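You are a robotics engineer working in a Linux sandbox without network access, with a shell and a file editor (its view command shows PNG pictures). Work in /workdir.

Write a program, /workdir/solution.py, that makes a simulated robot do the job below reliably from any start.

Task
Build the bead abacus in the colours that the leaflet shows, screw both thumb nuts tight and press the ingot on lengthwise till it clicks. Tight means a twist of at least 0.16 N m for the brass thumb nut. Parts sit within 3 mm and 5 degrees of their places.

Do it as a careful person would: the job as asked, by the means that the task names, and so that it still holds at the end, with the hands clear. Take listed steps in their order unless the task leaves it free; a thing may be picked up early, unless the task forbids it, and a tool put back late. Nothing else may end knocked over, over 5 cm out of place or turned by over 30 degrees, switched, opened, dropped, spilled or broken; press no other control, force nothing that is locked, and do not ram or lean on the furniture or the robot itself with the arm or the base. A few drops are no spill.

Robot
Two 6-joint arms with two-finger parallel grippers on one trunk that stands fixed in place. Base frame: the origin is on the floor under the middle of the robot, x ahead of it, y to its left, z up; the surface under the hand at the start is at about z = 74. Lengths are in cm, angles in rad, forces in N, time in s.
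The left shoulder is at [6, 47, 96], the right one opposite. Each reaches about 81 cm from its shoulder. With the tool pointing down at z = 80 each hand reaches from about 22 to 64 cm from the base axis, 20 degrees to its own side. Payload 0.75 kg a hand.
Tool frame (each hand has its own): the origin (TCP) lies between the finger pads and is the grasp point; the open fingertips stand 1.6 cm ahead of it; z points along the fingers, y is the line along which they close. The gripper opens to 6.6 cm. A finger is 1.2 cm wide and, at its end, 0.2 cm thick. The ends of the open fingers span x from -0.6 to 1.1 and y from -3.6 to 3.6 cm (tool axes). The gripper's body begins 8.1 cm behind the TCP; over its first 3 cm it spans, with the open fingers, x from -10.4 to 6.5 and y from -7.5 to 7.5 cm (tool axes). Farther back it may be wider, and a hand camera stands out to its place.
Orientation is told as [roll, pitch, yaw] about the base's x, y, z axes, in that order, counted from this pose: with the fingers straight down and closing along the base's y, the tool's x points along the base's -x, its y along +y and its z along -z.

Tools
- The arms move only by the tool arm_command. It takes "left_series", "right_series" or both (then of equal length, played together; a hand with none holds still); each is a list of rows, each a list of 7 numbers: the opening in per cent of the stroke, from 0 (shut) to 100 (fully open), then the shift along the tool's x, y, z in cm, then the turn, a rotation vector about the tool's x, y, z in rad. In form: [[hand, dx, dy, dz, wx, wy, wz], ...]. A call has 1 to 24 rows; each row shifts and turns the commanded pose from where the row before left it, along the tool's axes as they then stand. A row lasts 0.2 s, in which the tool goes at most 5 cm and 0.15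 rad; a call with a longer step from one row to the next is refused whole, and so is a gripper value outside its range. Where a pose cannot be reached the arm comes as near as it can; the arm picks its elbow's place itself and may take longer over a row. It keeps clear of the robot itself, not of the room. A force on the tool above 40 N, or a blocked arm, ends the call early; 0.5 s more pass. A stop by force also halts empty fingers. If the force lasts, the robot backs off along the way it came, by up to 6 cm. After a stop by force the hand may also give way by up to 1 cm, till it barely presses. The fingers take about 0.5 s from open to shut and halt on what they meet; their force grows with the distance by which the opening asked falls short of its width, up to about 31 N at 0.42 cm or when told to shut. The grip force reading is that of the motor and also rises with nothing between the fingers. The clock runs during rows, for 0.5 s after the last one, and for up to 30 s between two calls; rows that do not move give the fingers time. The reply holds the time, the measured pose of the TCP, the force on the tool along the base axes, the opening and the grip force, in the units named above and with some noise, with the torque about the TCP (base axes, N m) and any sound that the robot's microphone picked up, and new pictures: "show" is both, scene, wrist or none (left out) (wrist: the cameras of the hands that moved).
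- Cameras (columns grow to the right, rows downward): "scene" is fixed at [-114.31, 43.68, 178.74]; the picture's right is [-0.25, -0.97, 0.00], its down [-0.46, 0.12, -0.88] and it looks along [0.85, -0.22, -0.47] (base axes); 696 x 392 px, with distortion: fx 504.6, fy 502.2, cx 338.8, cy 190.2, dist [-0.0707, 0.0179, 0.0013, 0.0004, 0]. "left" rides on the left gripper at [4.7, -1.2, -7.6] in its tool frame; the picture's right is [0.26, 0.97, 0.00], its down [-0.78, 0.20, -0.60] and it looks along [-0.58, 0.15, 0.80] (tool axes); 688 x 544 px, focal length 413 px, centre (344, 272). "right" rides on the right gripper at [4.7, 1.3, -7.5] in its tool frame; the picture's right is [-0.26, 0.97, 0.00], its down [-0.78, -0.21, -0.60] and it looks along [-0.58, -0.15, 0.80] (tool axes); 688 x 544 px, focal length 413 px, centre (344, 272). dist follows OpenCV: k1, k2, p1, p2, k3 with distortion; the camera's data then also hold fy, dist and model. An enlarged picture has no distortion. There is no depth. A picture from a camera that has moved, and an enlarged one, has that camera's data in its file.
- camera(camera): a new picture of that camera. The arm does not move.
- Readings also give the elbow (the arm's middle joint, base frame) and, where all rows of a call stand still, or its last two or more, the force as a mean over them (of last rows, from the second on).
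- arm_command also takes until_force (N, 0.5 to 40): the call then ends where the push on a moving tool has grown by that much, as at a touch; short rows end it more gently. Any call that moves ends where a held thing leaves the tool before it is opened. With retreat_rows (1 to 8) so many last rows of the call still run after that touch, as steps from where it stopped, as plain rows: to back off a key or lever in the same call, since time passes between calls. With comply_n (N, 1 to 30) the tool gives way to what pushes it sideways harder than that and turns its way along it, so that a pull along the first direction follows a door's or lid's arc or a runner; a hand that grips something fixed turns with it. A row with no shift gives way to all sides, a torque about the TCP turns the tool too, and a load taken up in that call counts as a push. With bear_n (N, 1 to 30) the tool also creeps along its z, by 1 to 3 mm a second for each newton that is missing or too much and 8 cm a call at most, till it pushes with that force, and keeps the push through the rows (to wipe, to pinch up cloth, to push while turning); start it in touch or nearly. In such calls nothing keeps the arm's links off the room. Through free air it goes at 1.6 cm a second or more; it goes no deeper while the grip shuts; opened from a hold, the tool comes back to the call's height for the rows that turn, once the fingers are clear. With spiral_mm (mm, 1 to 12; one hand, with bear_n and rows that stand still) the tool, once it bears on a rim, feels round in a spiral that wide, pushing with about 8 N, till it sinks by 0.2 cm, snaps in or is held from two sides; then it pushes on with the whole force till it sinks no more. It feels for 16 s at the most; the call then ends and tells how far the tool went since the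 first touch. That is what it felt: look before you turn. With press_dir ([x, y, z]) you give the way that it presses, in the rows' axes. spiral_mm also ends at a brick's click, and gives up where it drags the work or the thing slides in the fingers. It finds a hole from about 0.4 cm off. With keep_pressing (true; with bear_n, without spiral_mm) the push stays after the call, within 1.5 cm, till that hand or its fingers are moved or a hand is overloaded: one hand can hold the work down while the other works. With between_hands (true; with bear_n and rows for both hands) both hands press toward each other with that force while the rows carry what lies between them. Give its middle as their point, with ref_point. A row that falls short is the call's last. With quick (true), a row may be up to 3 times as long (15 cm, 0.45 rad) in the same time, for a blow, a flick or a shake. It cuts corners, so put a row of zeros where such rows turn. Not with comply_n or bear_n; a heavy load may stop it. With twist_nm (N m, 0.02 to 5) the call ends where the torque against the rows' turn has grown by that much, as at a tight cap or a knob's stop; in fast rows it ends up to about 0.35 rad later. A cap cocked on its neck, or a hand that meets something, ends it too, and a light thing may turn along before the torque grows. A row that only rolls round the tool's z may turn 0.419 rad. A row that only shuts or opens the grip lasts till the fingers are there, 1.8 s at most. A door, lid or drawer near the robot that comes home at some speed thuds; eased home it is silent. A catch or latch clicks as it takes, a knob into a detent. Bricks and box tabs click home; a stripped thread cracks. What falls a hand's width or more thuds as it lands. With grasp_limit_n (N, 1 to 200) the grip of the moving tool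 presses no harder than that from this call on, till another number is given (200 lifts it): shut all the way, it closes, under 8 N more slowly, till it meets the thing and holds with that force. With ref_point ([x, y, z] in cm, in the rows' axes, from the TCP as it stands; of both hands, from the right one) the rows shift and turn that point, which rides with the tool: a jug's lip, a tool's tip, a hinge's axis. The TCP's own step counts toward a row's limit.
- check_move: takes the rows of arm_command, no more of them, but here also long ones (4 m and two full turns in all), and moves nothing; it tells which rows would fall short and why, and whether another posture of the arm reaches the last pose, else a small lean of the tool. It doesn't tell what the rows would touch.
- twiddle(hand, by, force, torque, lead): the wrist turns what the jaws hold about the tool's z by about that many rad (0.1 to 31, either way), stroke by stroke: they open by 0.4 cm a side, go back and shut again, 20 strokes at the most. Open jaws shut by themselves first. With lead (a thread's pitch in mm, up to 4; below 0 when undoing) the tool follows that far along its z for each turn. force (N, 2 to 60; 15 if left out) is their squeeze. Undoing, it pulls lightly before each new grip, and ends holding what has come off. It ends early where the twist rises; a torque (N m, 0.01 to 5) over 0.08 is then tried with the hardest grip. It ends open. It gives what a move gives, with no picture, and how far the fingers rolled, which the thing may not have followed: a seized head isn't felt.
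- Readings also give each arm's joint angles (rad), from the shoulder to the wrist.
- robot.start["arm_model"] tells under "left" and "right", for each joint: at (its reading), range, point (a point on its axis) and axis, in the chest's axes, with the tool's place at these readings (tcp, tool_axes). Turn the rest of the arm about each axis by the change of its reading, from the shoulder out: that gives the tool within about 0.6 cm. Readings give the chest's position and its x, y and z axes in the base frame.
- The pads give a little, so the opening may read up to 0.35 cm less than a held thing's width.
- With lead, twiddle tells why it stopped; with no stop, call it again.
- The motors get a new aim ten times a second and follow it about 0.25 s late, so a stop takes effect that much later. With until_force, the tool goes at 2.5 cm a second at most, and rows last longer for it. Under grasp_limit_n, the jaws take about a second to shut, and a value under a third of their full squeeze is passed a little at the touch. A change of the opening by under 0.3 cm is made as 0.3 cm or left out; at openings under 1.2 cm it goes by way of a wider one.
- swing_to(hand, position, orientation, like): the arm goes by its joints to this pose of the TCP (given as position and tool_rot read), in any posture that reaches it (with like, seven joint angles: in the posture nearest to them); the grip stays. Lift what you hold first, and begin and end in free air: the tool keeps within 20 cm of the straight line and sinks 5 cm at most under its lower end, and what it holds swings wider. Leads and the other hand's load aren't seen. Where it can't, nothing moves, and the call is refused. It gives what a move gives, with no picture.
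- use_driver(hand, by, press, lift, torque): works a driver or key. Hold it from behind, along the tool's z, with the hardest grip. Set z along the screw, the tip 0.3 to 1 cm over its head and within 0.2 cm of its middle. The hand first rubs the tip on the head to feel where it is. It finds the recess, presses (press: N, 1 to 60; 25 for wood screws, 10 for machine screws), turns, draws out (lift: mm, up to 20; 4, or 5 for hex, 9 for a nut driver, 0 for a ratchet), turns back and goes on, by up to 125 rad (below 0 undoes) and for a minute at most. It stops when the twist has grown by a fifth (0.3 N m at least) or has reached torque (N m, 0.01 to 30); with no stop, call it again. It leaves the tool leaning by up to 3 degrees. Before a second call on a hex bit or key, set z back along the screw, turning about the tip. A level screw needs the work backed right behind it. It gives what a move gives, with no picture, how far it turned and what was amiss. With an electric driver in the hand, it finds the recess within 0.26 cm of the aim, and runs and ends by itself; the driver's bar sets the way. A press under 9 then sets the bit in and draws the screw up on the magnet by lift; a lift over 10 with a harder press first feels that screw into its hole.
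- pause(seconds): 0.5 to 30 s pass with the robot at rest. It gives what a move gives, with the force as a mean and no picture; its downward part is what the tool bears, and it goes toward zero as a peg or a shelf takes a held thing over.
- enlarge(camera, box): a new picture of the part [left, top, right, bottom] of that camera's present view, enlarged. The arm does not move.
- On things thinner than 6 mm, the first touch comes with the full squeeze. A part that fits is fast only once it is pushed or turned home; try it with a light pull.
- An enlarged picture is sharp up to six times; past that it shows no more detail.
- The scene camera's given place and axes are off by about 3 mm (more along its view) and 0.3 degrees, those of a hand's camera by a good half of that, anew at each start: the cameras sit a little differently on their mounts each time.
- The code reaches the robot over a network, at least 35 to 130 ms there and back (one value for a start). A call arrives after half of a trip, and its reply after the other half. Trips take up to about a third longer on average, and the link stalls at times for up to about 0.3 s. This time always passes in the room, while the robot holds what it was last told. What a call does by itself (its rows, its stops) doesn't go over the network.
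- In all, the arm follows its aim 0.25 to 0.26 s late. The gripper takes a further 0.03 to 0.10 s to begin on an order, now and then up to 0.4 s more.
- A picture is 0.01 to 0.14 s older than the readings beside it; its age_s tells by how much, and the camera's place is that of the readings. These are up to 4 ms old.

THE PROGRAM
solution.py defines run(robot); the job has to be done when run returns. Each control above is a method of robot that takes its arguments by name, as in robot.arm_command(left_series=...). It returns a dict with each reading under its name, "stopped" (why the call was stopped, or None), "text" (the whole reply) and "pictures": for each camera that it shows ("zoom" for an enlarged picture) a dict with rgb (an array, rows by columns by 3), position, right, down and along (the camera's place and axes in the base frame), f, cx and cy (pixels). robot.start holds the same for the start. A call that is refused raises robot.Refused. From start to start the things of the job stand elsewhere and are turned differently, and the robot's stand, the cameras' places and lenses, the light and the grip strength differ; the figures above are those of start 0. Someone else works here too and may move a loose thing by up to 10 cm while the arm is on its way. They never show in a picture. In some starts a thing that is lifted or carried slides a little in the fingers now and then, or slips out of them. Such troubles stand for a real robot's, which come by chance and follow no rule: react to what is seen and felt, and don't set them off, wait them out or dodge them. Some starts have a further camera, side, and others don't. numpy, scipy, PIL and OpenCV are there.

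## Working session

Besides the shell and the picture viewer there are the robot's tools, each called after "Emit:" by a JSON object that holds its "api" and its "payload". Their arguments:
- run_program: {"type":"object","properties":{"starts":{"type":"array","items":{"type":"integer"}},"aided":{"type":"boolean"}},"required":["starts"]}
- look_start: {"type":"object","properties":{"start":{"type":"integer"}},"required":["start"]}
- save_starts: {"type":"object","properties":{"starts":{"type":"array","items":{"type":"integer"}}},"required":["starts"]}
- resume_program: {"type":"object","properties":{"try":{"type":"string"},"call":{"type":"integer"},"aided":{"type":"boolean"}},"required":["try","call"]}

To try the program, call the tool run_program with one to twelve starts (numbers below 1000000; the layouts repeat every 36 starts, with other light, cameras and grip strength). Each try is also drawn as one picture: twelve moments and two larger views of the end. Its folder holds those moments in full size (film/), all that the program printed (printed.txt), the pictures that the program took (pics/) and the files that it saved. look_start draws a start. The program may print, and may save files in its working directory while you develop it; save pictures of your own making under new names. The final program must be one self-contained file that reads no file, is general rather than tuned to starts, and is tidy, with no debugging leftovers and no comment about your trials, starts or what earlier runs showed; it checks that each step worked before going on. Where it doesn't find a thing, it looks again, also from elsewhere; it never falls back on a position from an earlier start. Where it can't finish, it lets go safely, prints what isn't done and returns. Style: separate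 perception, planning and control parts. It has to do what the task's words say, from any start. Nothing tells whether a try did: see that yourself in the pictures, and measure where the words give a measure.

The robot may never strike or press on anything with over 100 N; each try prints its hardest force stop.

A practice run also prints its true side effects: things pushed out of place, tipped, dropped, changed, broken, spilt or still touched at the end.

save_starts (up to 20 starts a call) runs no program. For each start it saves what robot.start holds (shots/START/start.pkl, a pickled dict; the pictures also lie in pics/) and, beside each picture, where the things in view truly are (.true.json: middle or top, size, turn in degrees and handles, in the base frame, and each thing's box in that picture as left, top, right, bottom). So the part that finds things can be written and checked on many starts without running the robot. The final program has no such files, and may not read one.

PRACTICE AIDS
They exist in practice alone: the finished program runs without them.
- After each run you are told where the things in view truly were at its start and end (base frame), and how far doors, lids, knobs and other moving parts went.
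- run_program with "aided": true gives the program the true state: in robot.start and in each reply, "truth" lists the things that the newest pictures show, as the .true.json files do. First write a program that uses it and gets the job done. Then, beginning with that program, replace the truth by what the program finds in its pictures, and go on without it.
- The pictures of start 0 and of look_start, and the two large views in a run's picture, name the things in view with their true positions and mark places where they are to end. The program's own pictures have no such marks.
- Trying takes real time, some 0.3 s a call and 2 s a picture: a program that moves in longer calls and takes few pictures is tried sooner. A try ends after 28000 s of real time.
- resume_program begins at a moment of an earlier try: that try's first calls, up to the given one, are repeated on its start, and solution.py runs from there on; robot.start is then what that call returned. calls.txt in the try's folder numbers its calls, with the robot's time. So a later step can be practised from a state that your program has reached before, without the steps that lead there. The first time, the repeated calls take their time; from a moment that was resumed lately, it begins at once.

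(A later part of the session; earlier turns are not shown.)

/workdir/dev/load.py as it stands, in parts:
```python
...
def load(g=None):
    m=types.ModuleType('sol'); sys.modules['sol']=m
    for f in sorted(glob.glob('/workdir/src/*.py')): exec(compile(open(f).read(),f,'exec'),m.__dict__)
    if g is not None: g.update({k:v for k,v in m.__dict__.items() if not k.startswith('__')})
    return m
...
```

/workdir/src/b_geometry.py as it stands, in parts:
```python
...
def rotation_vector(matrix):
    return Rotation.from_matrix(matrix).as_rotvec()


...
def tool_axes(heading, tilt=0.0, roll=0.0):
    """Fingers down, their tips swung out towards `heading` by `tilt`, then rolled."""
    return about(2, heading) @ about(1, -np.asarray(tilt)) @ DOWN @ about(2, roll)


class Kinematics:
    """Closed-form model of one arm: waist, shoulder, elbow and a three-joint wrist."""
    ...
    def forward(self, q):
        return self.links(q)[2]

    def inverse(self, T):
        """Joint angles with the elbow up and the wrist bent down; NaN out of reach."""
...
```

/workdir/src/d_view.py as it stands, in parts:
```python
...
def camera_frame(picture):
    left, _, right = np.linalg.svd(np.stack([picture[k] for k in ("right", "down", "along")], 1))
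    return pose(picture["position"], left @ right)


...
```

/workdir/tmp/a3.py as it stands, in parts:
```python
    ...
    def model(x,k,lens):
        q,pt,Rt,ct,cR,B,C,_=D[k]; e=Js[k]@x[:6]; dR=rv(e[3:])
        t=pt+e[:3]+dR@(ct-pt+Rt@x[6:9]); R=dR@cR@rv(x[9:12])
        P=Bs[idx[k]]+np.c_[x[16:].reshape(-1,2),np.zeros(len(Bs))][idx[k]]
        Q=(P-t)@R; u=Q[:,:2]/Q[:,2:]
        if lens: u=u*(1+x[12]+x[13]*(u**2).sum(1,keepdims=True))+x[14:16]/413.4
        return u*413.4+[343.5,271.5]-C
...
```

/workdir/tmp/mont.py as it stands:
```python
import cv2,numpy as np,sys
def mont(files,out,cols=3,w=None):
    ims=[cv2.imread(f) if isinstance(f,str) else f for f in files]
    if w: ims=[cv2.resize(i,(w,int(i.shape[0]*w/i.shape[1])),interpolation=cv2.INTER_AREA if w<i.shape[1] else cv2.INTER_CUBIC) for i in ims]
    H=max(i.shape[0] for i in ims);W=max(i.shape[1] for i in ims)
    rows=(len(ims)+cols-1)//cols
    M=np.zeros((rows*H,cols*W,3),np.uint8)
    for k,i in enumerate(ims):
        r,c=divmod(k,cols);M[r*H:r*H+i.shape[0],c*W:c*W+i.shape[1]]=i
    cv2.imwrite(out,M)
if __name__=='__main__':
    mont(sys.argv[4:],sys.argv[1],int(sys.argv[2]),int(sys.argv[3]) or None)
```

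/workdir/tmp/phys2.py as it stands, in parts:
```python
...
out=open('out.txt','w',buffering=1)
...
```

```bash
cd /workdir; cat > src/h_arm.py <<'E'
# ---------------------------------------------------------------- control: one arm


class Setback(Exception):
    """A step did not go as it should; it may be tried again after a fresh look."""


class Arm:
    """Drives one arm by its joints, allowing for their offsets, sag and friction."""
    PLAY = np.array([0.004, 0.012, 0.007, 0.0015, 0.002, 0.004])    # half the friction band
    LEARNING = np.array([0.7, 0.9, 0.7, 0.3, 0.3, 0.3])
    STIFFNESS = np.array([130.0, 260.0, 230.0, 60.0, 80.0, 15.0])   # N m per rad
    ROW_SHIFT, ROW_TURN = 4.4, 0.135

    def __init__(self, robot, side):
        self.robot, self.side = robot, side
        self.sign = 1 if side == "left" else -1
        self.model = Kinematics(robot.start, side)
        self.reply = robot.start
        self.offsets = np.zeros(6)          # true joint angles minus their readings
        self.sag = np.array([0.0, -0.018, -0.01, 0.0, 0.0, 0.0])
        self.command = self.reading + self.sag
        self.opening = FULL_OPENING
        self.told_mount = inv(self.told_pose) @ camera_frame(robot.start["pictures"][side])
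        self.mount = self.told_mount        # the camera in the tool frame
        self.sounds = ""

    @property
    def told_pose(self):
        R = Rotation.from_euler("xyz", self.reply[self.side + "_tool_rot"]).as_matrix()
        return pose(self.reply[self.side + "_position"], R @ DOWN)

    @property
    def reading(self):
        listed = np.array(self.reply[self.side + "_joint angles"])[Kinematics.JOINTS]
        return self._joints_at(self.told_pose, listed)

    def _joints_at(self, T, about_these):
        exact = self.model.inverse(T)
        return exact if np.all(np.abs(exact - about_these) < 0.05) else about_these

    @property
    def q(self):
        return self.reading + self.offsets

    @property
    def pose(self):
        return self.model.forward(self.q)

    @property
    def width(self):
        return self.reply[self.side + "_gripper_width"]

    @property
    def push(self):
        """How hard the tool is pushed upward."""
        return self.reply.get(self.side + "_mean force", self.reply[self.side + "_wrist_force"])[2]

    @property
    def twist(self):
        """The torque on the tool about the vertical."""
        return self.reply[self.side + "_moment"][2]

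    def _call(self, name, **arguments):
        try:
            self.reply = getattr(self.robot, name)(**arguments)
        except self.robot.Refused as refusal:
            raise Setback(f"the {self.side} arm refused a move: {refusal}") from None
        self.sounds += "".join(line for line in self.reply["text"].splitlines()
                               if line.startswith("heard"))
        if self.reply["stopped"]:
            self.command = self.reading
        return self.reply["stopped"]

    def _send(self, steps, **options):
        """Plays rows of [shift, turn]; returns why they were stopped, if they were."""
        percent = float(np.clip(100 * self.opening / FULL_OPENING, 0, 100))
        rows = [[percent, *map(float, step)] for step in steps]
        for first in range(0, len(rows), 24):
            stop = self._call("arm_command", **{self.side + "_series": rows[first:first + 24]},
                              **options)
            if stop:
                return stop
        return None

    def _steps(self, start, end, speed):
        """Rows that take the commanded joints evenly from start to end, easing in and out."""
        def between(shares):
            T = self.model.forward(start + np.outer(shares, end - start))
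            step = inv(T[:-1]) @ T[1:]
            return np.hstack([step[:, :3, 3], rotation_vector(step[:, :3, :3])])

        probe = between(np.linspace(0, 1, 17))
        rows = 16 / speed * max(norm(probe[:, :3], axis=1).max() / self.ROW_SHIFT,
                                norm(probe[:, 3:], axis=1).max() / self.ROW_TURN)
        sizes = [1.0] if rows < 0.4 else [0.5, *[1.0] * int(np.ceil(max(rows - 1.3, 0))), 0.55, 0.25]
        return list(between(np.append(0, np.cumsum(sizes)) / np.sum(sizes)))

    def _drive(self, commands, speed, rest=1):
        steps = []
        for command in commands:
            steps += self._steps(self.command, command, speed)
            self.command = command
        stop = self._send(steps + [np.zeros(6)] * rest)
        if stop:
            raise Setback(f"the {self.side} arm was stopped: {stop}")

    def follow(self, path, speed=1.0, rest=1):
        """Goes through joint angles in turn, and learns how far the arm trails its command."""
        before, commands = self.q, []
        previous, command = before, self.command
        for q in path:
            way = np.sign(q - previous) * (np.abs(q - previous) > 0.0015)
            command = np.where(way != 0, q - self.offsets + self.sag + self.PLAY * way, command)
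            commands.append(command)
            before, previous = previous, q
        self._drive(commands, speed, rest)
        if abs(self.push) < 5 or speed > 0.5:
            moved = (self.q - before) * way > 0.001
            surprise = np.where(moved, command - self.reading - self.PLAY * way - self.sag, 0.002 * way)
            self.sag = self.sag + np.where(moved, self.LEARNING, 1.0) * surprise

    def swing(self, q):
        """A move by the robot's own planner, which also puts the command beyond doubt."""
        command = q - self.offsets + self.sag
        T = self.model.forward(command)
        stop = self._call("swing_to", hand=self.side, position=T[:3, 3].tolist(),
                          orientation=Rotation.from_matrix(T[:3, :3] @ DOWN).as_euler("xyz").tolist(),
                          like=np.insert(command, 2, 0.0).tolist())
        if stop:
            raise Setback(f"the {self.side} arm was stopped: {stop}")
        self.command = command

    def snapshot(self):
        """A picture from this hand with the joint readings that belong to it."""
        picture = self.robot.camera(camera=self.side)["pictures"][self.side]
        return picture, self._joints_at(camera_frame(picture) @ inv(self.told_mount), self.reading)
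E
sed -i 's/^LEAFLET_SIZE = .*/&\nFULL_OPENING = 6.6/' src/c_shapes.py
cat > dev/tap.py <<'E'
"""dev only: logs every call; can replay a logged try first"""
import pickle,cv2,os,numpy as np,time
class Refused(Exception): pass
def read(d):
    L=[]
    with open(d+'/log.pkl','rb') as f:
        try:
            while True: L.append(pickle.load(f))
        except (EOFError,pickle.UnpicklingError): pass
    return L
def fill(r):
    r=dict(r); r['pictures']={c:dict(p,rgb=cv2.imread(p['file'])[...,::-1].copy()) for c,p in r['pictures'].items()}; return r
class End(BaseException): pass
class Tap:
    def __init__(s,robot,replay=None,upto=10**9,log=True):
        s.robot=robot; s.n=0; s.Refused=robot.Refused if robot else Refused; s.old=read(replay)[:upto+1] if replay else []; s.f=open('log.pkl','wb') if log else None; s.last=None; s.diverged=None
        s.start=s._do('start',{})
    def _do(s,name,k):
        if s.n<len(s.old):
            e=s.old[s.n]
            if e[0]!=name: raise End(f'replay diverged at {s.n}: {e[0]} vs {name}')
            r=e[2] if isinstance(e[2],str) else fill(e[2])
        elif s.robot is None: raise End('log ended')
        else:
            try: r=s.robot.start if name=='start' else getattr(s.robot,name)(**k)
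            except s.Refused as x: r=str(x)
            d=r
            if not isinstance(r,str):
                d=dict(r); d['pictures']={}
                for c,p in r['pictures'].items():
                    fn=os.path.abspath(f'im{s.n:04d}_{c}.png'); cv2.imwrite(fn,p['rgb'][...,::-1],[cv2.IMWRITE_PNG_COMPRESSION,1]); d['pictures'][c]={**{a:b for a,b in p.items() if a!='rgb'},'file':fn}
            e=(name,k,d)
        if s.f: pickle.dump(e,s.f); s.f.flush()
        s.n+=1; s.last=r
        if isinstance(r,str): raise s.Refused(r)
        return r
    def __getattr__(s,name): return lambda **k:s._do(name,k)
E
cat > solution.py <<'E'
import sys; sys.path.insert(0,'/workdir/dev')
from load import *; load(globals())
from tap import Tap
SURVEY=[(29,16,106,-8,-19,6),(33,38,108,19,-25,34),(55,30,113,106,-40,15),(51,45,104,-75,-25,25),(37,39,111,-105,-27,1),(24,36,108,-72,-22,0)]
def run(robot):
    robot=Tap(robot); arms=[Arm(robot,h) for h in ('left','right')]
    Q=lambda a,x,y,z,h,t,r:a.model.inverse(pose([x,a.sign*y,z],tool_axes(rad(a.sign*h),rad(t),rad(a.sign*r))))
    for a in arms: a.swing(Q(a,30,45,104,-30,0,0))
    for a in arms:
        for p in SURVEY: a.follow([Q(a,*p)],rest=2); a.snapshot()
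        a.follow([Q(a,33,14,106,-25,20,0)],rest=2); a.snapshot()
        a.follow([Q(a,30,45,104,-30,0,0)])
E
python3 - <<'E'
import sys; sys.path.insert(0,'/workdir/dev')
from load import *; load(globals())
st=pickle.load(open('shots/0/start.pkl','rb'))
class R: start=st
for h in ('left','right'):
    a=Arm(R,h); print(a.reading,st[h+'_joint angles'],a.model.inverse(pose([33,14*a.sign,106],tool_axes(rad(-25*a.sign),rad(20)))),len(a._steps(a.command,a.command+.5,1)))
E
```

```text
[0.43 0.13 1.5  0.   1.53 0.43] [0.428, 0.127, 0.0, 1.501, 0.002, 1.534, 0.424] [ 0.97  0.02  1.58 -0.18  1.24  0.56] 15
[1.08 0.46 0.95 0.   1.75 1.08] [1.084, 0.464, 0.0, 0.948, 0.0, 1.754, 1.075] [ 0.97  0.02  1.59 -0.18  1.24  0.56] 14
```

Emit:
{"api": "run_program", "payload": {"starts": [39,41,49,50,54,68,71,100], "aided": true}}

```text
start 39: the program ran to its end; ended at 60 s after 34 calls; force stops 0; side effects: none; picture: runs/015_start39/film.png
truly, at the start (base frame, cm): abacus foot middle [38.3, 5.0, 82.7], turned 96.0 degrees; abacus bead middle [40.0, 25.2, 74.8], turned -176.0 degrees; abacus bead middle [60.6, 14.1, 74.8], turned 177.0 degrees; abacus bead middle [53.4, 30.5, 74.8], turned 23.0 degrees; abacus bead middle [40.0, -25.6, 74.8], turned 93.0 degrees; abacus bead middle [62.3, 31.9, 74.8], turned -131.0 degrees; abacus bead middle [26.5, 14.5, 74.8], turned -76.0 degrees; abacus bead middle [55.3, 11.0, 74.8], turned -34.0 degrees; abacus bead middle [34.4, 25.4, 74.8], turned -174.0 degrees; abacus bead middle [36.8, 38.8, 74.8], turned 146.0 degrees; abacus bead middle [37.8, -13.9, 74.8], turned 136.0 degrees; abacus bead middle [61.1, -9.2, 74.8], turned 146.0 degrees; abacus bead middle [50.8, -5.3, 74.8], turned -139.0 degrees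; abacus bead middle [36.5, 48.5, 74.8], turned 106.0 degrees; abacus bead middle [48.4, -21.8, 74.8], turned 165.0 degrees; abacus bead middle [53.4, 23.9, 74.8], turned -21.0 degrees
truly, at the end (base frame, cm): abacus foot middle [38.3, 5.0, 82.7], turned 96.0 degrees; abacus bead middle [40.0, 25.2, 74.8], turned -176.0 degrees; abacus bead middle [60.6, 14.1, 74.8], turned 177.0 degrees; abacus bead middle [53.4, 30.5, 74.8], turned 23.0 degrees; abacus bead middle [40.0, -25.6, 74.8], turned 93.0 degrees; abacus bead middle [62.3, 31.9, 74.8], turned -131.0 degrees; abacus bead middle [26.5, 14.5, 74.8], turned -76.0 degrees; abacus bead middle [55.3, 11.0, 74.8], turned -34.0 degrees; abacus bead middle [34.4, 25.4, 74.8], turned -174.0 degrees; abacus bead middle [36.8, 38.8, 74.8], turned 146.0 degrees; abacus bead middle [37.8, -13.9, 74.8], turned 136.0 degrees; abacus bead middle [61.1, -9.2, 74.8], turned 146.0 degrees; abacus bead middle [50.8, -5.3, 74.8], turned -139.0 degrees; abacus bead middle [36.5, 48.5, 74.8], turned 106.0 degrees; abacus bead middle [48.4, -21.8, 74.8], turned 165.0 degrees; abacus bead middle [53.4, 23.9, 74.8], turned -21.0 degrees

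start 41: the program ran to its end; ended at 60 s after 34 calls; force stops 0; side effects: none; picture: runs/015_start41/film.png
truly, at the start (base frame, cm): abacus foot middle [52.5, -3.3, 82.7], turned -176.0 degrees; abacus bead middle [59.9, 10.5, 74.8], turned 127.0 degrees; abacus bead middle [50.8, 29.0, 74.8], turned -127.0 degrees; abacus bead middle [47.2, 20.9, 74.8], turned -69.0 degrees; abacus bead middle [25.8, -21.4, 74.8], turned -36.0 degrees; abacus bead middle [29.2, 13.0, 74.8], turned 66.0 degrees; abacus bead middle [42.3, 9.7, 74.8], turned 172.0 degrees; abacus bead middle [50.4, 13.8, 74.8], turned 152.0 degrees; abacus bead middle [27.3, 26.1, 74.8], turned -51.0 degrees; abacus bead middle [35.3, 23.6, 74.8], turned -85.0 degrees; abacus bead middle [33.6, -1.1, 74.8], turned -63.0 degrees; abacus bead middle [48.7, 4.6, 74.8], turned 6.0 degrees; abacus bead middle [51.7, -16.4, 74.8], turned -91.0 degrees; abacus bead middle [42.6, 38.9, 74.8], turned 27.0 degrees; abacus bead middle [34.5, -25.2, 74.8], turned -32.0 degrees; abacus bead middle [58.2, 15.9, 74.8], turned 78.0 degrees
truly, at the end (base frame, cm): abacus foot middle [52.5, -3.3, 82.7], turned -176.0 degrees; abacus bead middle [59.9, 10.5, 74.8], turned 127.0 degrees; abacus bead middle [50.8, 29.0, 74.8], turned -127.0 degrees; abacus bead middle [47.2, 20.9, 74.8], turned -69.0 degrees; abacus bead middle [25.8, -21.4, 74.8], turned -36.0 degrees; abacus bead middle [29.2, 13.0, 74.8], turned 66.0 degrees; abacus bead middle [42.3, 9.7, 74.8], turned 172.0 degrees; abacus bead middle [50.4, 13.8, 74.8], turned 152.0 degrees; abacus bead middle [27.3, 26.1, 74.8], turned -51.0 degrees; abacus bead middle [35.3, 23.6, 74.8], turned -85.0 degrees; abacus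 bead middle [48.7, 4.6, 74.8], turned 6.0 degrees; abacus bead middle [51.7, -16.4, 74.8], turned -91.0 degrees; abacus bead middle [42.6, 38.9, 74.8], turned 27.0 degrees; abacus bead middle [58.2, 15.9, 74.8], turned 78.0 degrees; abacus beam middle [69.3, 30.7, 74.6], turned 51.0 degrees; abacus top rail middle [52.0, -33.9, 74.7], turned -75.0 degrees

start 49: the program ran to its end; ended at 64 s after 34 calls; force stops 0; side effects: none; picture: runs/015_start49/film.png
truly, at the start (base frame, cm): abacus foot middle [38.5, 11.2, 82.7], turned -2.0 degrees; abacus bead middle [39.4, 19.8, 74.8], turned -94.0 degrees; abacus bead middle [49.0, 34.9, 74.8], turned 10.0 degrees; abacus bead middle [51.4, 45.3, 74.8], turned 89.0 degrees; abacus bead middle [40.0, -10.9, 74.8], turned 32.0 degrees; abacus bead middle [46.2, 20.6, 74.8], turned -47.0 degrees; abacus bead middle [57.4, 3.6, 74.8], turned -120.0 degrees; abacus bead middle [39.5, 38.4, 74.8], turned 59.0 degrees; abacus bead middle [48.5, 27.2, 74.8], turned -57.0 degrees; abacus bead middle [45.9, 2.3, 74.8], turned 92.0 degrees; abacus bead middle [34.6, -31.9, 74.8], turned -137.0 degrees; abacus bead middle [61.2, -4.3, 74.8], turned 161.0 degrees; abacus bead middle [35.7, -2.7, 74.8], turned -148.0 degrees; abacus bead middle [36.1, 3.0, 74.8], turned -157.0 degrees; abacus bead middle [49.5, -4.0, 74.8], turned -100.0 degrees; abacus bead middle [42.3, 30.7, 74.8], turned 139.0 degrees
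truly, at the end (base frame, cm): abacus foot middle [38.5, 11.2, 82.7], turned -2.0 degrees; abacus bead middle [39.4, 19.8, 74.8], turned -94.0 degrees; abacus bead middle [49.0, 34.9, 74.8], turned 10.0 degrees; abacus bead middle [51.4, 45.3, 74.8], turned 89.0 degrees; abacus bead middle [40.0, -10.9, 74.8], turned 32.0 degrees; abacus bead middle [46.2, 20.6, 74.8], turned -47.0 degrees; abacus bead middle [57.4, 3.6, 74.8], turned -120.0 degrees; abacus bead middle [39.5, 38.4, 74.8], turned 59.0 degrees; abacus bead middle [48.5, 27.2, 74.8], turned -57.0 degrees; abacus bead middle [45.9, 2.3, 74.8], turned 92.0 degrees; abacus bead middle [34.6, -31.9, 74.8], turned -137.0 degrees; abacus bead middle [61.2, -4.3, 74.8], turned 161.0 degrees; abacus bead middle [35.7, -2.7, 74.8], turned -148.0 degrees; abacus bead middle [36.1, 3.0, 74.8], turned -157.0 degrees; abacus bead middle [49.5, -4.0, 74.8], turned -100.0 degrees; abacus bead middle [42.3, 30.7, 74.8], turned 139.0 degrees

start 50: the program ran to its end; ended at 60 s after 34 calls; force stops 0; side effects: none; picture: runs/015_start50/film.png
truly, at the start (base frame, cm): abacus foot middle [41.4, 6.4, 82.7], turned -88.0 degrees; abacus bead middle [41.4, 32.4, 74.8], turned 122.0 degrees; abacus bead middle [55.4, 12.7, 74.8], turned -5.0 degrees; abacus bead middle [39.5, -15.3, 74.8], turned 51.0 degrees; abacus bead middle [49.8, 13.8, 74.8], turned -143.0 degrees; abacus bead middle [34.2, 39.4, 74.8], turned -12.0 degrees; abacus bead middle [33.6, -11.5, 74.8], turned 6.0 degrees; abacus bead middle [51.8, 1.3, 74.8], turned 37.0 degrees; abacus beam middle [57.2, 30.3, 74.6], turned -101.0 degrees; abacus top rail middle [28.4, -30.2, 74.7], turned 17.0 degrees; brass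 thumb nut middle [49.9, -8.3, 75.1], turned 148.0 degrees; leaflet middle [71.0, -4.5, 87.3], turned -91.0 degrees
truly, at the end (base frame, cm): abacus foot middle [41.4, 6.4, 82.7], turned -88.0 degrees; abacus bead middle [55.4, 12.7, 74.8], turned -5.0 degrees; abacus bead middle [39.5, -15.3, 74.8], turned 51.0 degrees; abacus bead middle [49.8, 13.8, 74.8], turned -143.0 degrees; abacus bead middle [51.8, 1.3, 74.8], turned 37.0 degrees; abacus bead middle [49.5, -25.5, 74.8], turned 67.0 degrees; abacus beam middle [57.2, 30.3, 74.6], turned -101.0 degrees; abacus top rail middle [28.4, -30.2, 74.7], turned 17.0 degrees; brass thumb nut middle [49.9, -8.3, 75.1], turned 148.0 degrees

start 54: the program ran to its end; ended at 61 s after 34 calls; force stops 0; side effects: none; picture: runs/015_start54/film.png
truly, at the start (base frame, cm): abacus foot middle [40.2, -19.5, 82.7], turned 50.0 degrees; abacus bead middle [53.7, 4.4, 74.8], turned -104.0 degrees; abacus bead middle [45.5, -0.3, 74.8], turned 43.0 degrees; abacus bead middle [34.6, -3.8, 74.8], turned 115.0 degrees; abacus bead middle [59.2, -20.4, 74.8], turned -77.0 degrees; abacus bead middle [41.6, 27.7, 74.8], turned 12.0 degrees; abacus bead middle [57.3, -32.3, 74.8], turned 11.0 degrees; abacus bead middle [55.6, -13.0, 74.8], turned 97.0 degrees; abacus bead middle [32.7, 28.3, 74.8], turned -151.0 degrees; abacus bead middle [31.4, 2.9, 74.8], turned 80.0 degrees; abacus bead middle [34.8, -44.1, 74.8], turned 80.0 degrees; abacus bead middle [28.1, -42.4, 74.8], turned 36.0 degrees; abacus bead middle [66.5, -37.0, 74.8], turned 11.0 degrees; abacus bead middle [28.9, -4.2, 74.8], turned 51.0 degrees; abacus beam middle [53.9, 18.6, 74.6], turned -2.0 degrees; abacus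 top rail middle [45.5, -47.5, 74.7], turned 81.0 degrees
truly, at the end (base frame, cm): abacus foot middle [40.2, -19.5, 82.7], turned 50.0 degrees; abacus bead middle [53.7, 4.4, 74.8], turned -104.0 degrees; abacus bead middle [45.5, -0.3, 74.8], turned 43.0 degrees; abacus bead middle [34.6, -3.8, 74.8], turned 115.0 degrees; abacus bead middle [59.2, -20.4, 74.8], turned -77.0 degrees; abacus bead middle [41.6, 27.7, 74.8], turned 12.0 degrees; abacus bead middle [57.3, -32.3, 74.8], turned 11.0 degrees; abacus bead middle [55.6, -13.0, 74.8], turned 97.0 degrees; abacus bead middle [32.7, 28.3, 74.8], turned -151.0 degrees; abacus bead middle [31.4, 2.9, 74.8], turned 80.0 degrees; abacus bead middle [34.8, -44.1, 74.8], turned 80.0 degrees; abacus bead middle [28.1, -42.4, 74.8], turned 36.0 degrees; abacus bead middle [66.5, -37.0, 74.8], turned 11.0 degrees; abacus bead middle [28.9, -4.2, 74.8], turned 51.0 degrees; abacus beam middle [53.9, 18.6, 74.6], turned -2.0 degrees; abacus top rail middle [45.5, -47.5, 74.7], turned 81.0 degrees

start 68: the program ran to its end; ended at 60 s after 34 calls; force stops 0; side effects: none; picture: runs/015_start68/film.png
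truly, at the start (base frame, cm): abacus foot middle [38.9, -2.5, 82.7], turned -92.0 degrees; abacus bead middle [30.9, -9.4, 74.8], turned 174.0 degrees; abacus bead middle [26.2, -2.2, 74.8], turned 174.0 degrees; abacus bead middle [53.7, 21.3, 74.8], turned -71.0 degrees; abacus bead middle [31.6, -30.9, 74.8], turned 174.0 degrees; abacus bead middle [37.9, 26.2, 74.8], turned -115.0 degrees; abacus bead middle [51.9, -5.4, 74.8], turned -89.0 degrees; abacus bead middle [47.5, 2.1, 74.8], turned -109.0 degrees; abacus bead middle [30.3, 29.0, 74.8], turned -20.0 degrees; abacus bead middle [33.2, 20.6, 74.8], turned 27.0 degrees; abacus bead middle [55.7, -25.0, 74.8], turned -135.0 degrees; abacus bead middle [39.1, -28.7, 74.8], turned -168.0 degrees; abacus bead middle [30.3, -19.6, 74.8], turned 175.0 degrees; abacus bead middle [21.6, 33.9, 74.8], turned -69.0 degrees; abacus bead middle [21.3, 10.6, 74.8], turned 157.0 degrees; abacus beam middle [43.7, 20.9, 74.6], turned -91.0 degrees
truly, at the end (base frame, cm): abacus foot middle [38.9, -2.5, 82.7], turned -92.0 degrees; abacus bead middle [30.9, -9.4, 74.8], turned 174.0 degrees; abacus bead middle [26.2, -2.2, 74.8], turned 174.0 degrees; abacus bead middle [53.7, 21.3, 74.8], turned -71.0 degrees; abacus bead middle [31.6, -30.9, 74.8], turned 174.0 degrees; abacus bead middle [37.9, 26.2, 74.8], turned -115.0 degrees; abacus bead middle [51.9, -5.4, 74.8], turned -89.0 degrees; abacus bead middle [47.5, 2.1, 74.8], turned -109.0 degrees; abacus bead middle [30.3, 29.0, 74.8], turned -20.0 degrees; abacus bead middle [33.2, 20.6, 74.8], turned 27.0 degrees; abacus bead middle [55.7, -25.0, 74.8], turned -135.0 degrees; abacus bead middle [39.1, -28.7, 74.8], turned -168.0 degrees; abacus bead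 middle [30.3, -19.6, 74.8], turned 175.0 degrees; abacus bead middle [21.6, 33.9, 74.8], turned -69.0 degrees; abacus bead middle [21.3, 10.6, 74.8], turned 157.0 degrees; abacus beam middle [43.7, 20.9, 74.6], turned -91.0 degrees

start 71: the program ran to its end; ended at 61 s after 34 calls; force stops 0; side effects: none; picture: runs/015_start71/film.png
truly, at the start (base frame, cm): abacus foot middle [36.6, -14.6, 82.7], turned 177.0 degrees; abacus bead middle [50.7, 4.4, 74.8], turned 119.0 degrees; abacus bead middle [32.4, 25.7, 74.8], turned 84.0 degrees; abacus bead middle [39.4, -30.6, 74.8], turned -163.0 degrees; abacus bead middle [30.4, -41.3, 74.8], turned -131.0 degrees; abacus bead middle [22.0, 12.4, 74.8], turned -31.0 degrees; abacus bead middle [34.0, 30.8, 74.8], turned -178.0 degrees; abacus bead middle [36.2, -45.7, 74.8], turned -19.0 degrees; abacus bead middle [47.2, -2.0, 74.8], turned -21.0 degrees; abacus bead middle [30.2, 16.2, 74.8], turned -107.0 degrees; abacus bead middle [38.4, 18.2, 74.8], turned -120.0 degrees; abacus beam middle [37.3, 8.1, 74.6], turned -161.0 degrees; abacus top rail middle [49.3, -39.0, 74.7], turned -117.0 degrees; brass thumb nut middle [32.7, -6.8, 75.1], turned -123.0 degrees; brass thumb nut middle [32.0, -31.8, 75.1], turned -28.0 degrees; lucky ingot middle [54.9, -21.1, 75.2], turned 170.0 degrees
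truly, at the end (base frame, cm): abacus foot middle [36.6, -14.6, 82.7], turned 177.0 degrees; abacus bead middle [50.7, 4.4, 74.8], turned 119.0 degrees; abacus bead middle [32.4, 25.7, 74.8], turned 84.0 degrees; abacus bead middle [39.4, -30.6, 74.8], turned -163.0 degrees; abacus bead middle [52.7, -7.5, 74.8], turned 123.0 degrees; abacus bead middle [30.4, -41.3, 74.8], turned -131.0 degrees; abacus bead middle [34.0, 30.8, 74.8], turned -178.0 degrees; abacus bead middle [26.4, -30.3, 74.8], turned -146.0 degrees; abacus bead middle [36.2, -45.7, 74.8], turned -19.0 degrees; abacus bead middle [47.2, -2.0, 74.8], turned -21.0 degrees; abacus bead middle [29.5, -23.1, 74.8], turned -82.0 degrees; abacus beam middle [37.3, 8.1, 74.6], turned -161.0 degrees; abacus top rail middle [49.3, -39.0, 74.7], turned -117.0 degrees; brass thumb nut middle [32.0, -31.8, 75.1], turned -28.0 degrees; lucky ingot middle [54.9, -21.1, 75.2], turned 170.0 degrees

start 100: the program ran to its end; ended at 62 s after 34 calls; force stops 0; side effects: none; picture: runs/015_start100/film.png
truly, at the start (base frame, cm): abacus foot middle [35.9, 0.9, 82.7], turned -89.0 degrees; abacus bead middle [26.8, 11.5, 74.8], turned 178.0 degrees; abacus bead middle [52.8, 23.8, 74.8], turned -111.0 degrees; abacus bead middle [50.8, -15.0, 74.8], turned 87.0 degrees; abacus bead middle [23.0, -3.1, 74.8], turned -94.0 degrees; abacus bead middle [29.4, -20.1, 74.8], turned -146.0 degrees; abacus bead middle [21.7, 35.0, 74.8], turned -121.0 degrees; abacus bead middle [34.1, 29.0, 74.8], turned 80.0 degrees; abacus bead middle [28.4, 22.9, 74.8], turned -16.0 degrees; abacus bead middle [27.6, -14.2, 74.8], turned 139.0 degrees; abacus bead middle [24.2, -25.4, 74.8],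 turned -170.0 degrees; abacus bead middle [37.0, -22.2, 74.8], turned -65.0 degrees; abacus bead middle [48.1, 32.8, 74.8], turned -73.0 degrees; abacus bead middle [24.7, 5.8, 74.8], turned 110.0 degrees; abacus bead middle [48.4, 17.3, 74.8], turned 32.0 degrees; abacus beam middle [51.3, 2.7, 74.6], turned -81.0 degrees
truly, at the end (base frame, cm): abacus foot middle [35.9, 0.9, 82.7], turned -89.0 degrees; abacus bead middle [26.8, 11.5, 74.8], turned 178.0 degrees; abacus bead middle [52.8, 23.8, 74.8], turned -111.0 degrees; abacus bead middle [50.8, -15.0, 74.8], turned 87.0 degrees; abacus bead middle [23.0, -3.1, 74.8], turned -94.0 degrees; abacus bead middle [29.4, -20.1, 74.8], turned -146.0 degrees; abacus bead middle [21.7, 35.0, 74.8], turned -121.0 degrees; abacus bead middle [34.1, 29.0, 74.8], turned 80.0 degrees; abacus bead middle [28.4, 22.9, 74.8], turned -16.0 degrees; abacus bead middle [27.6, -14.2, 74.8], turned 139.0 degrees; abacus bead middle [24.2, -25.4, 74.8], turned -170.0 degrees; abacus bead middle [37.0, -22.2, 74.8], turned -65.0 degrees; abacus bead middle [48.1, 32.8, 74.8], turned -73.0 degrees; abacus bead middle [24.7, 5.8, 74.8], turned 110.0 degrees; abacus bead middle [48.4, 17.3, 74.8], turned 32.0 degrees; abacus beam middle [51.3, 2.7, 74.6], turned -81.0 degrees
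```

```bash
cd /workdir && ls && wc -l src/*.py dev/*.py
```

```text
dev
pics
runs
shots
solution.py
src
start0
tmp
   16 src/a_head.py
  117 src/b_geometry.py
  108 src/c_shapes.py
  144 src/d_view.py
  137 src/h_arm.py
   30 dev/kin0.py
   51 dev/kin1.py
   46 dev/load.py
   41 dev/rig0.py
   39 dev/rig2.py
   37 dev/tap.py
   53 dev/vis0.py
  819 total
```

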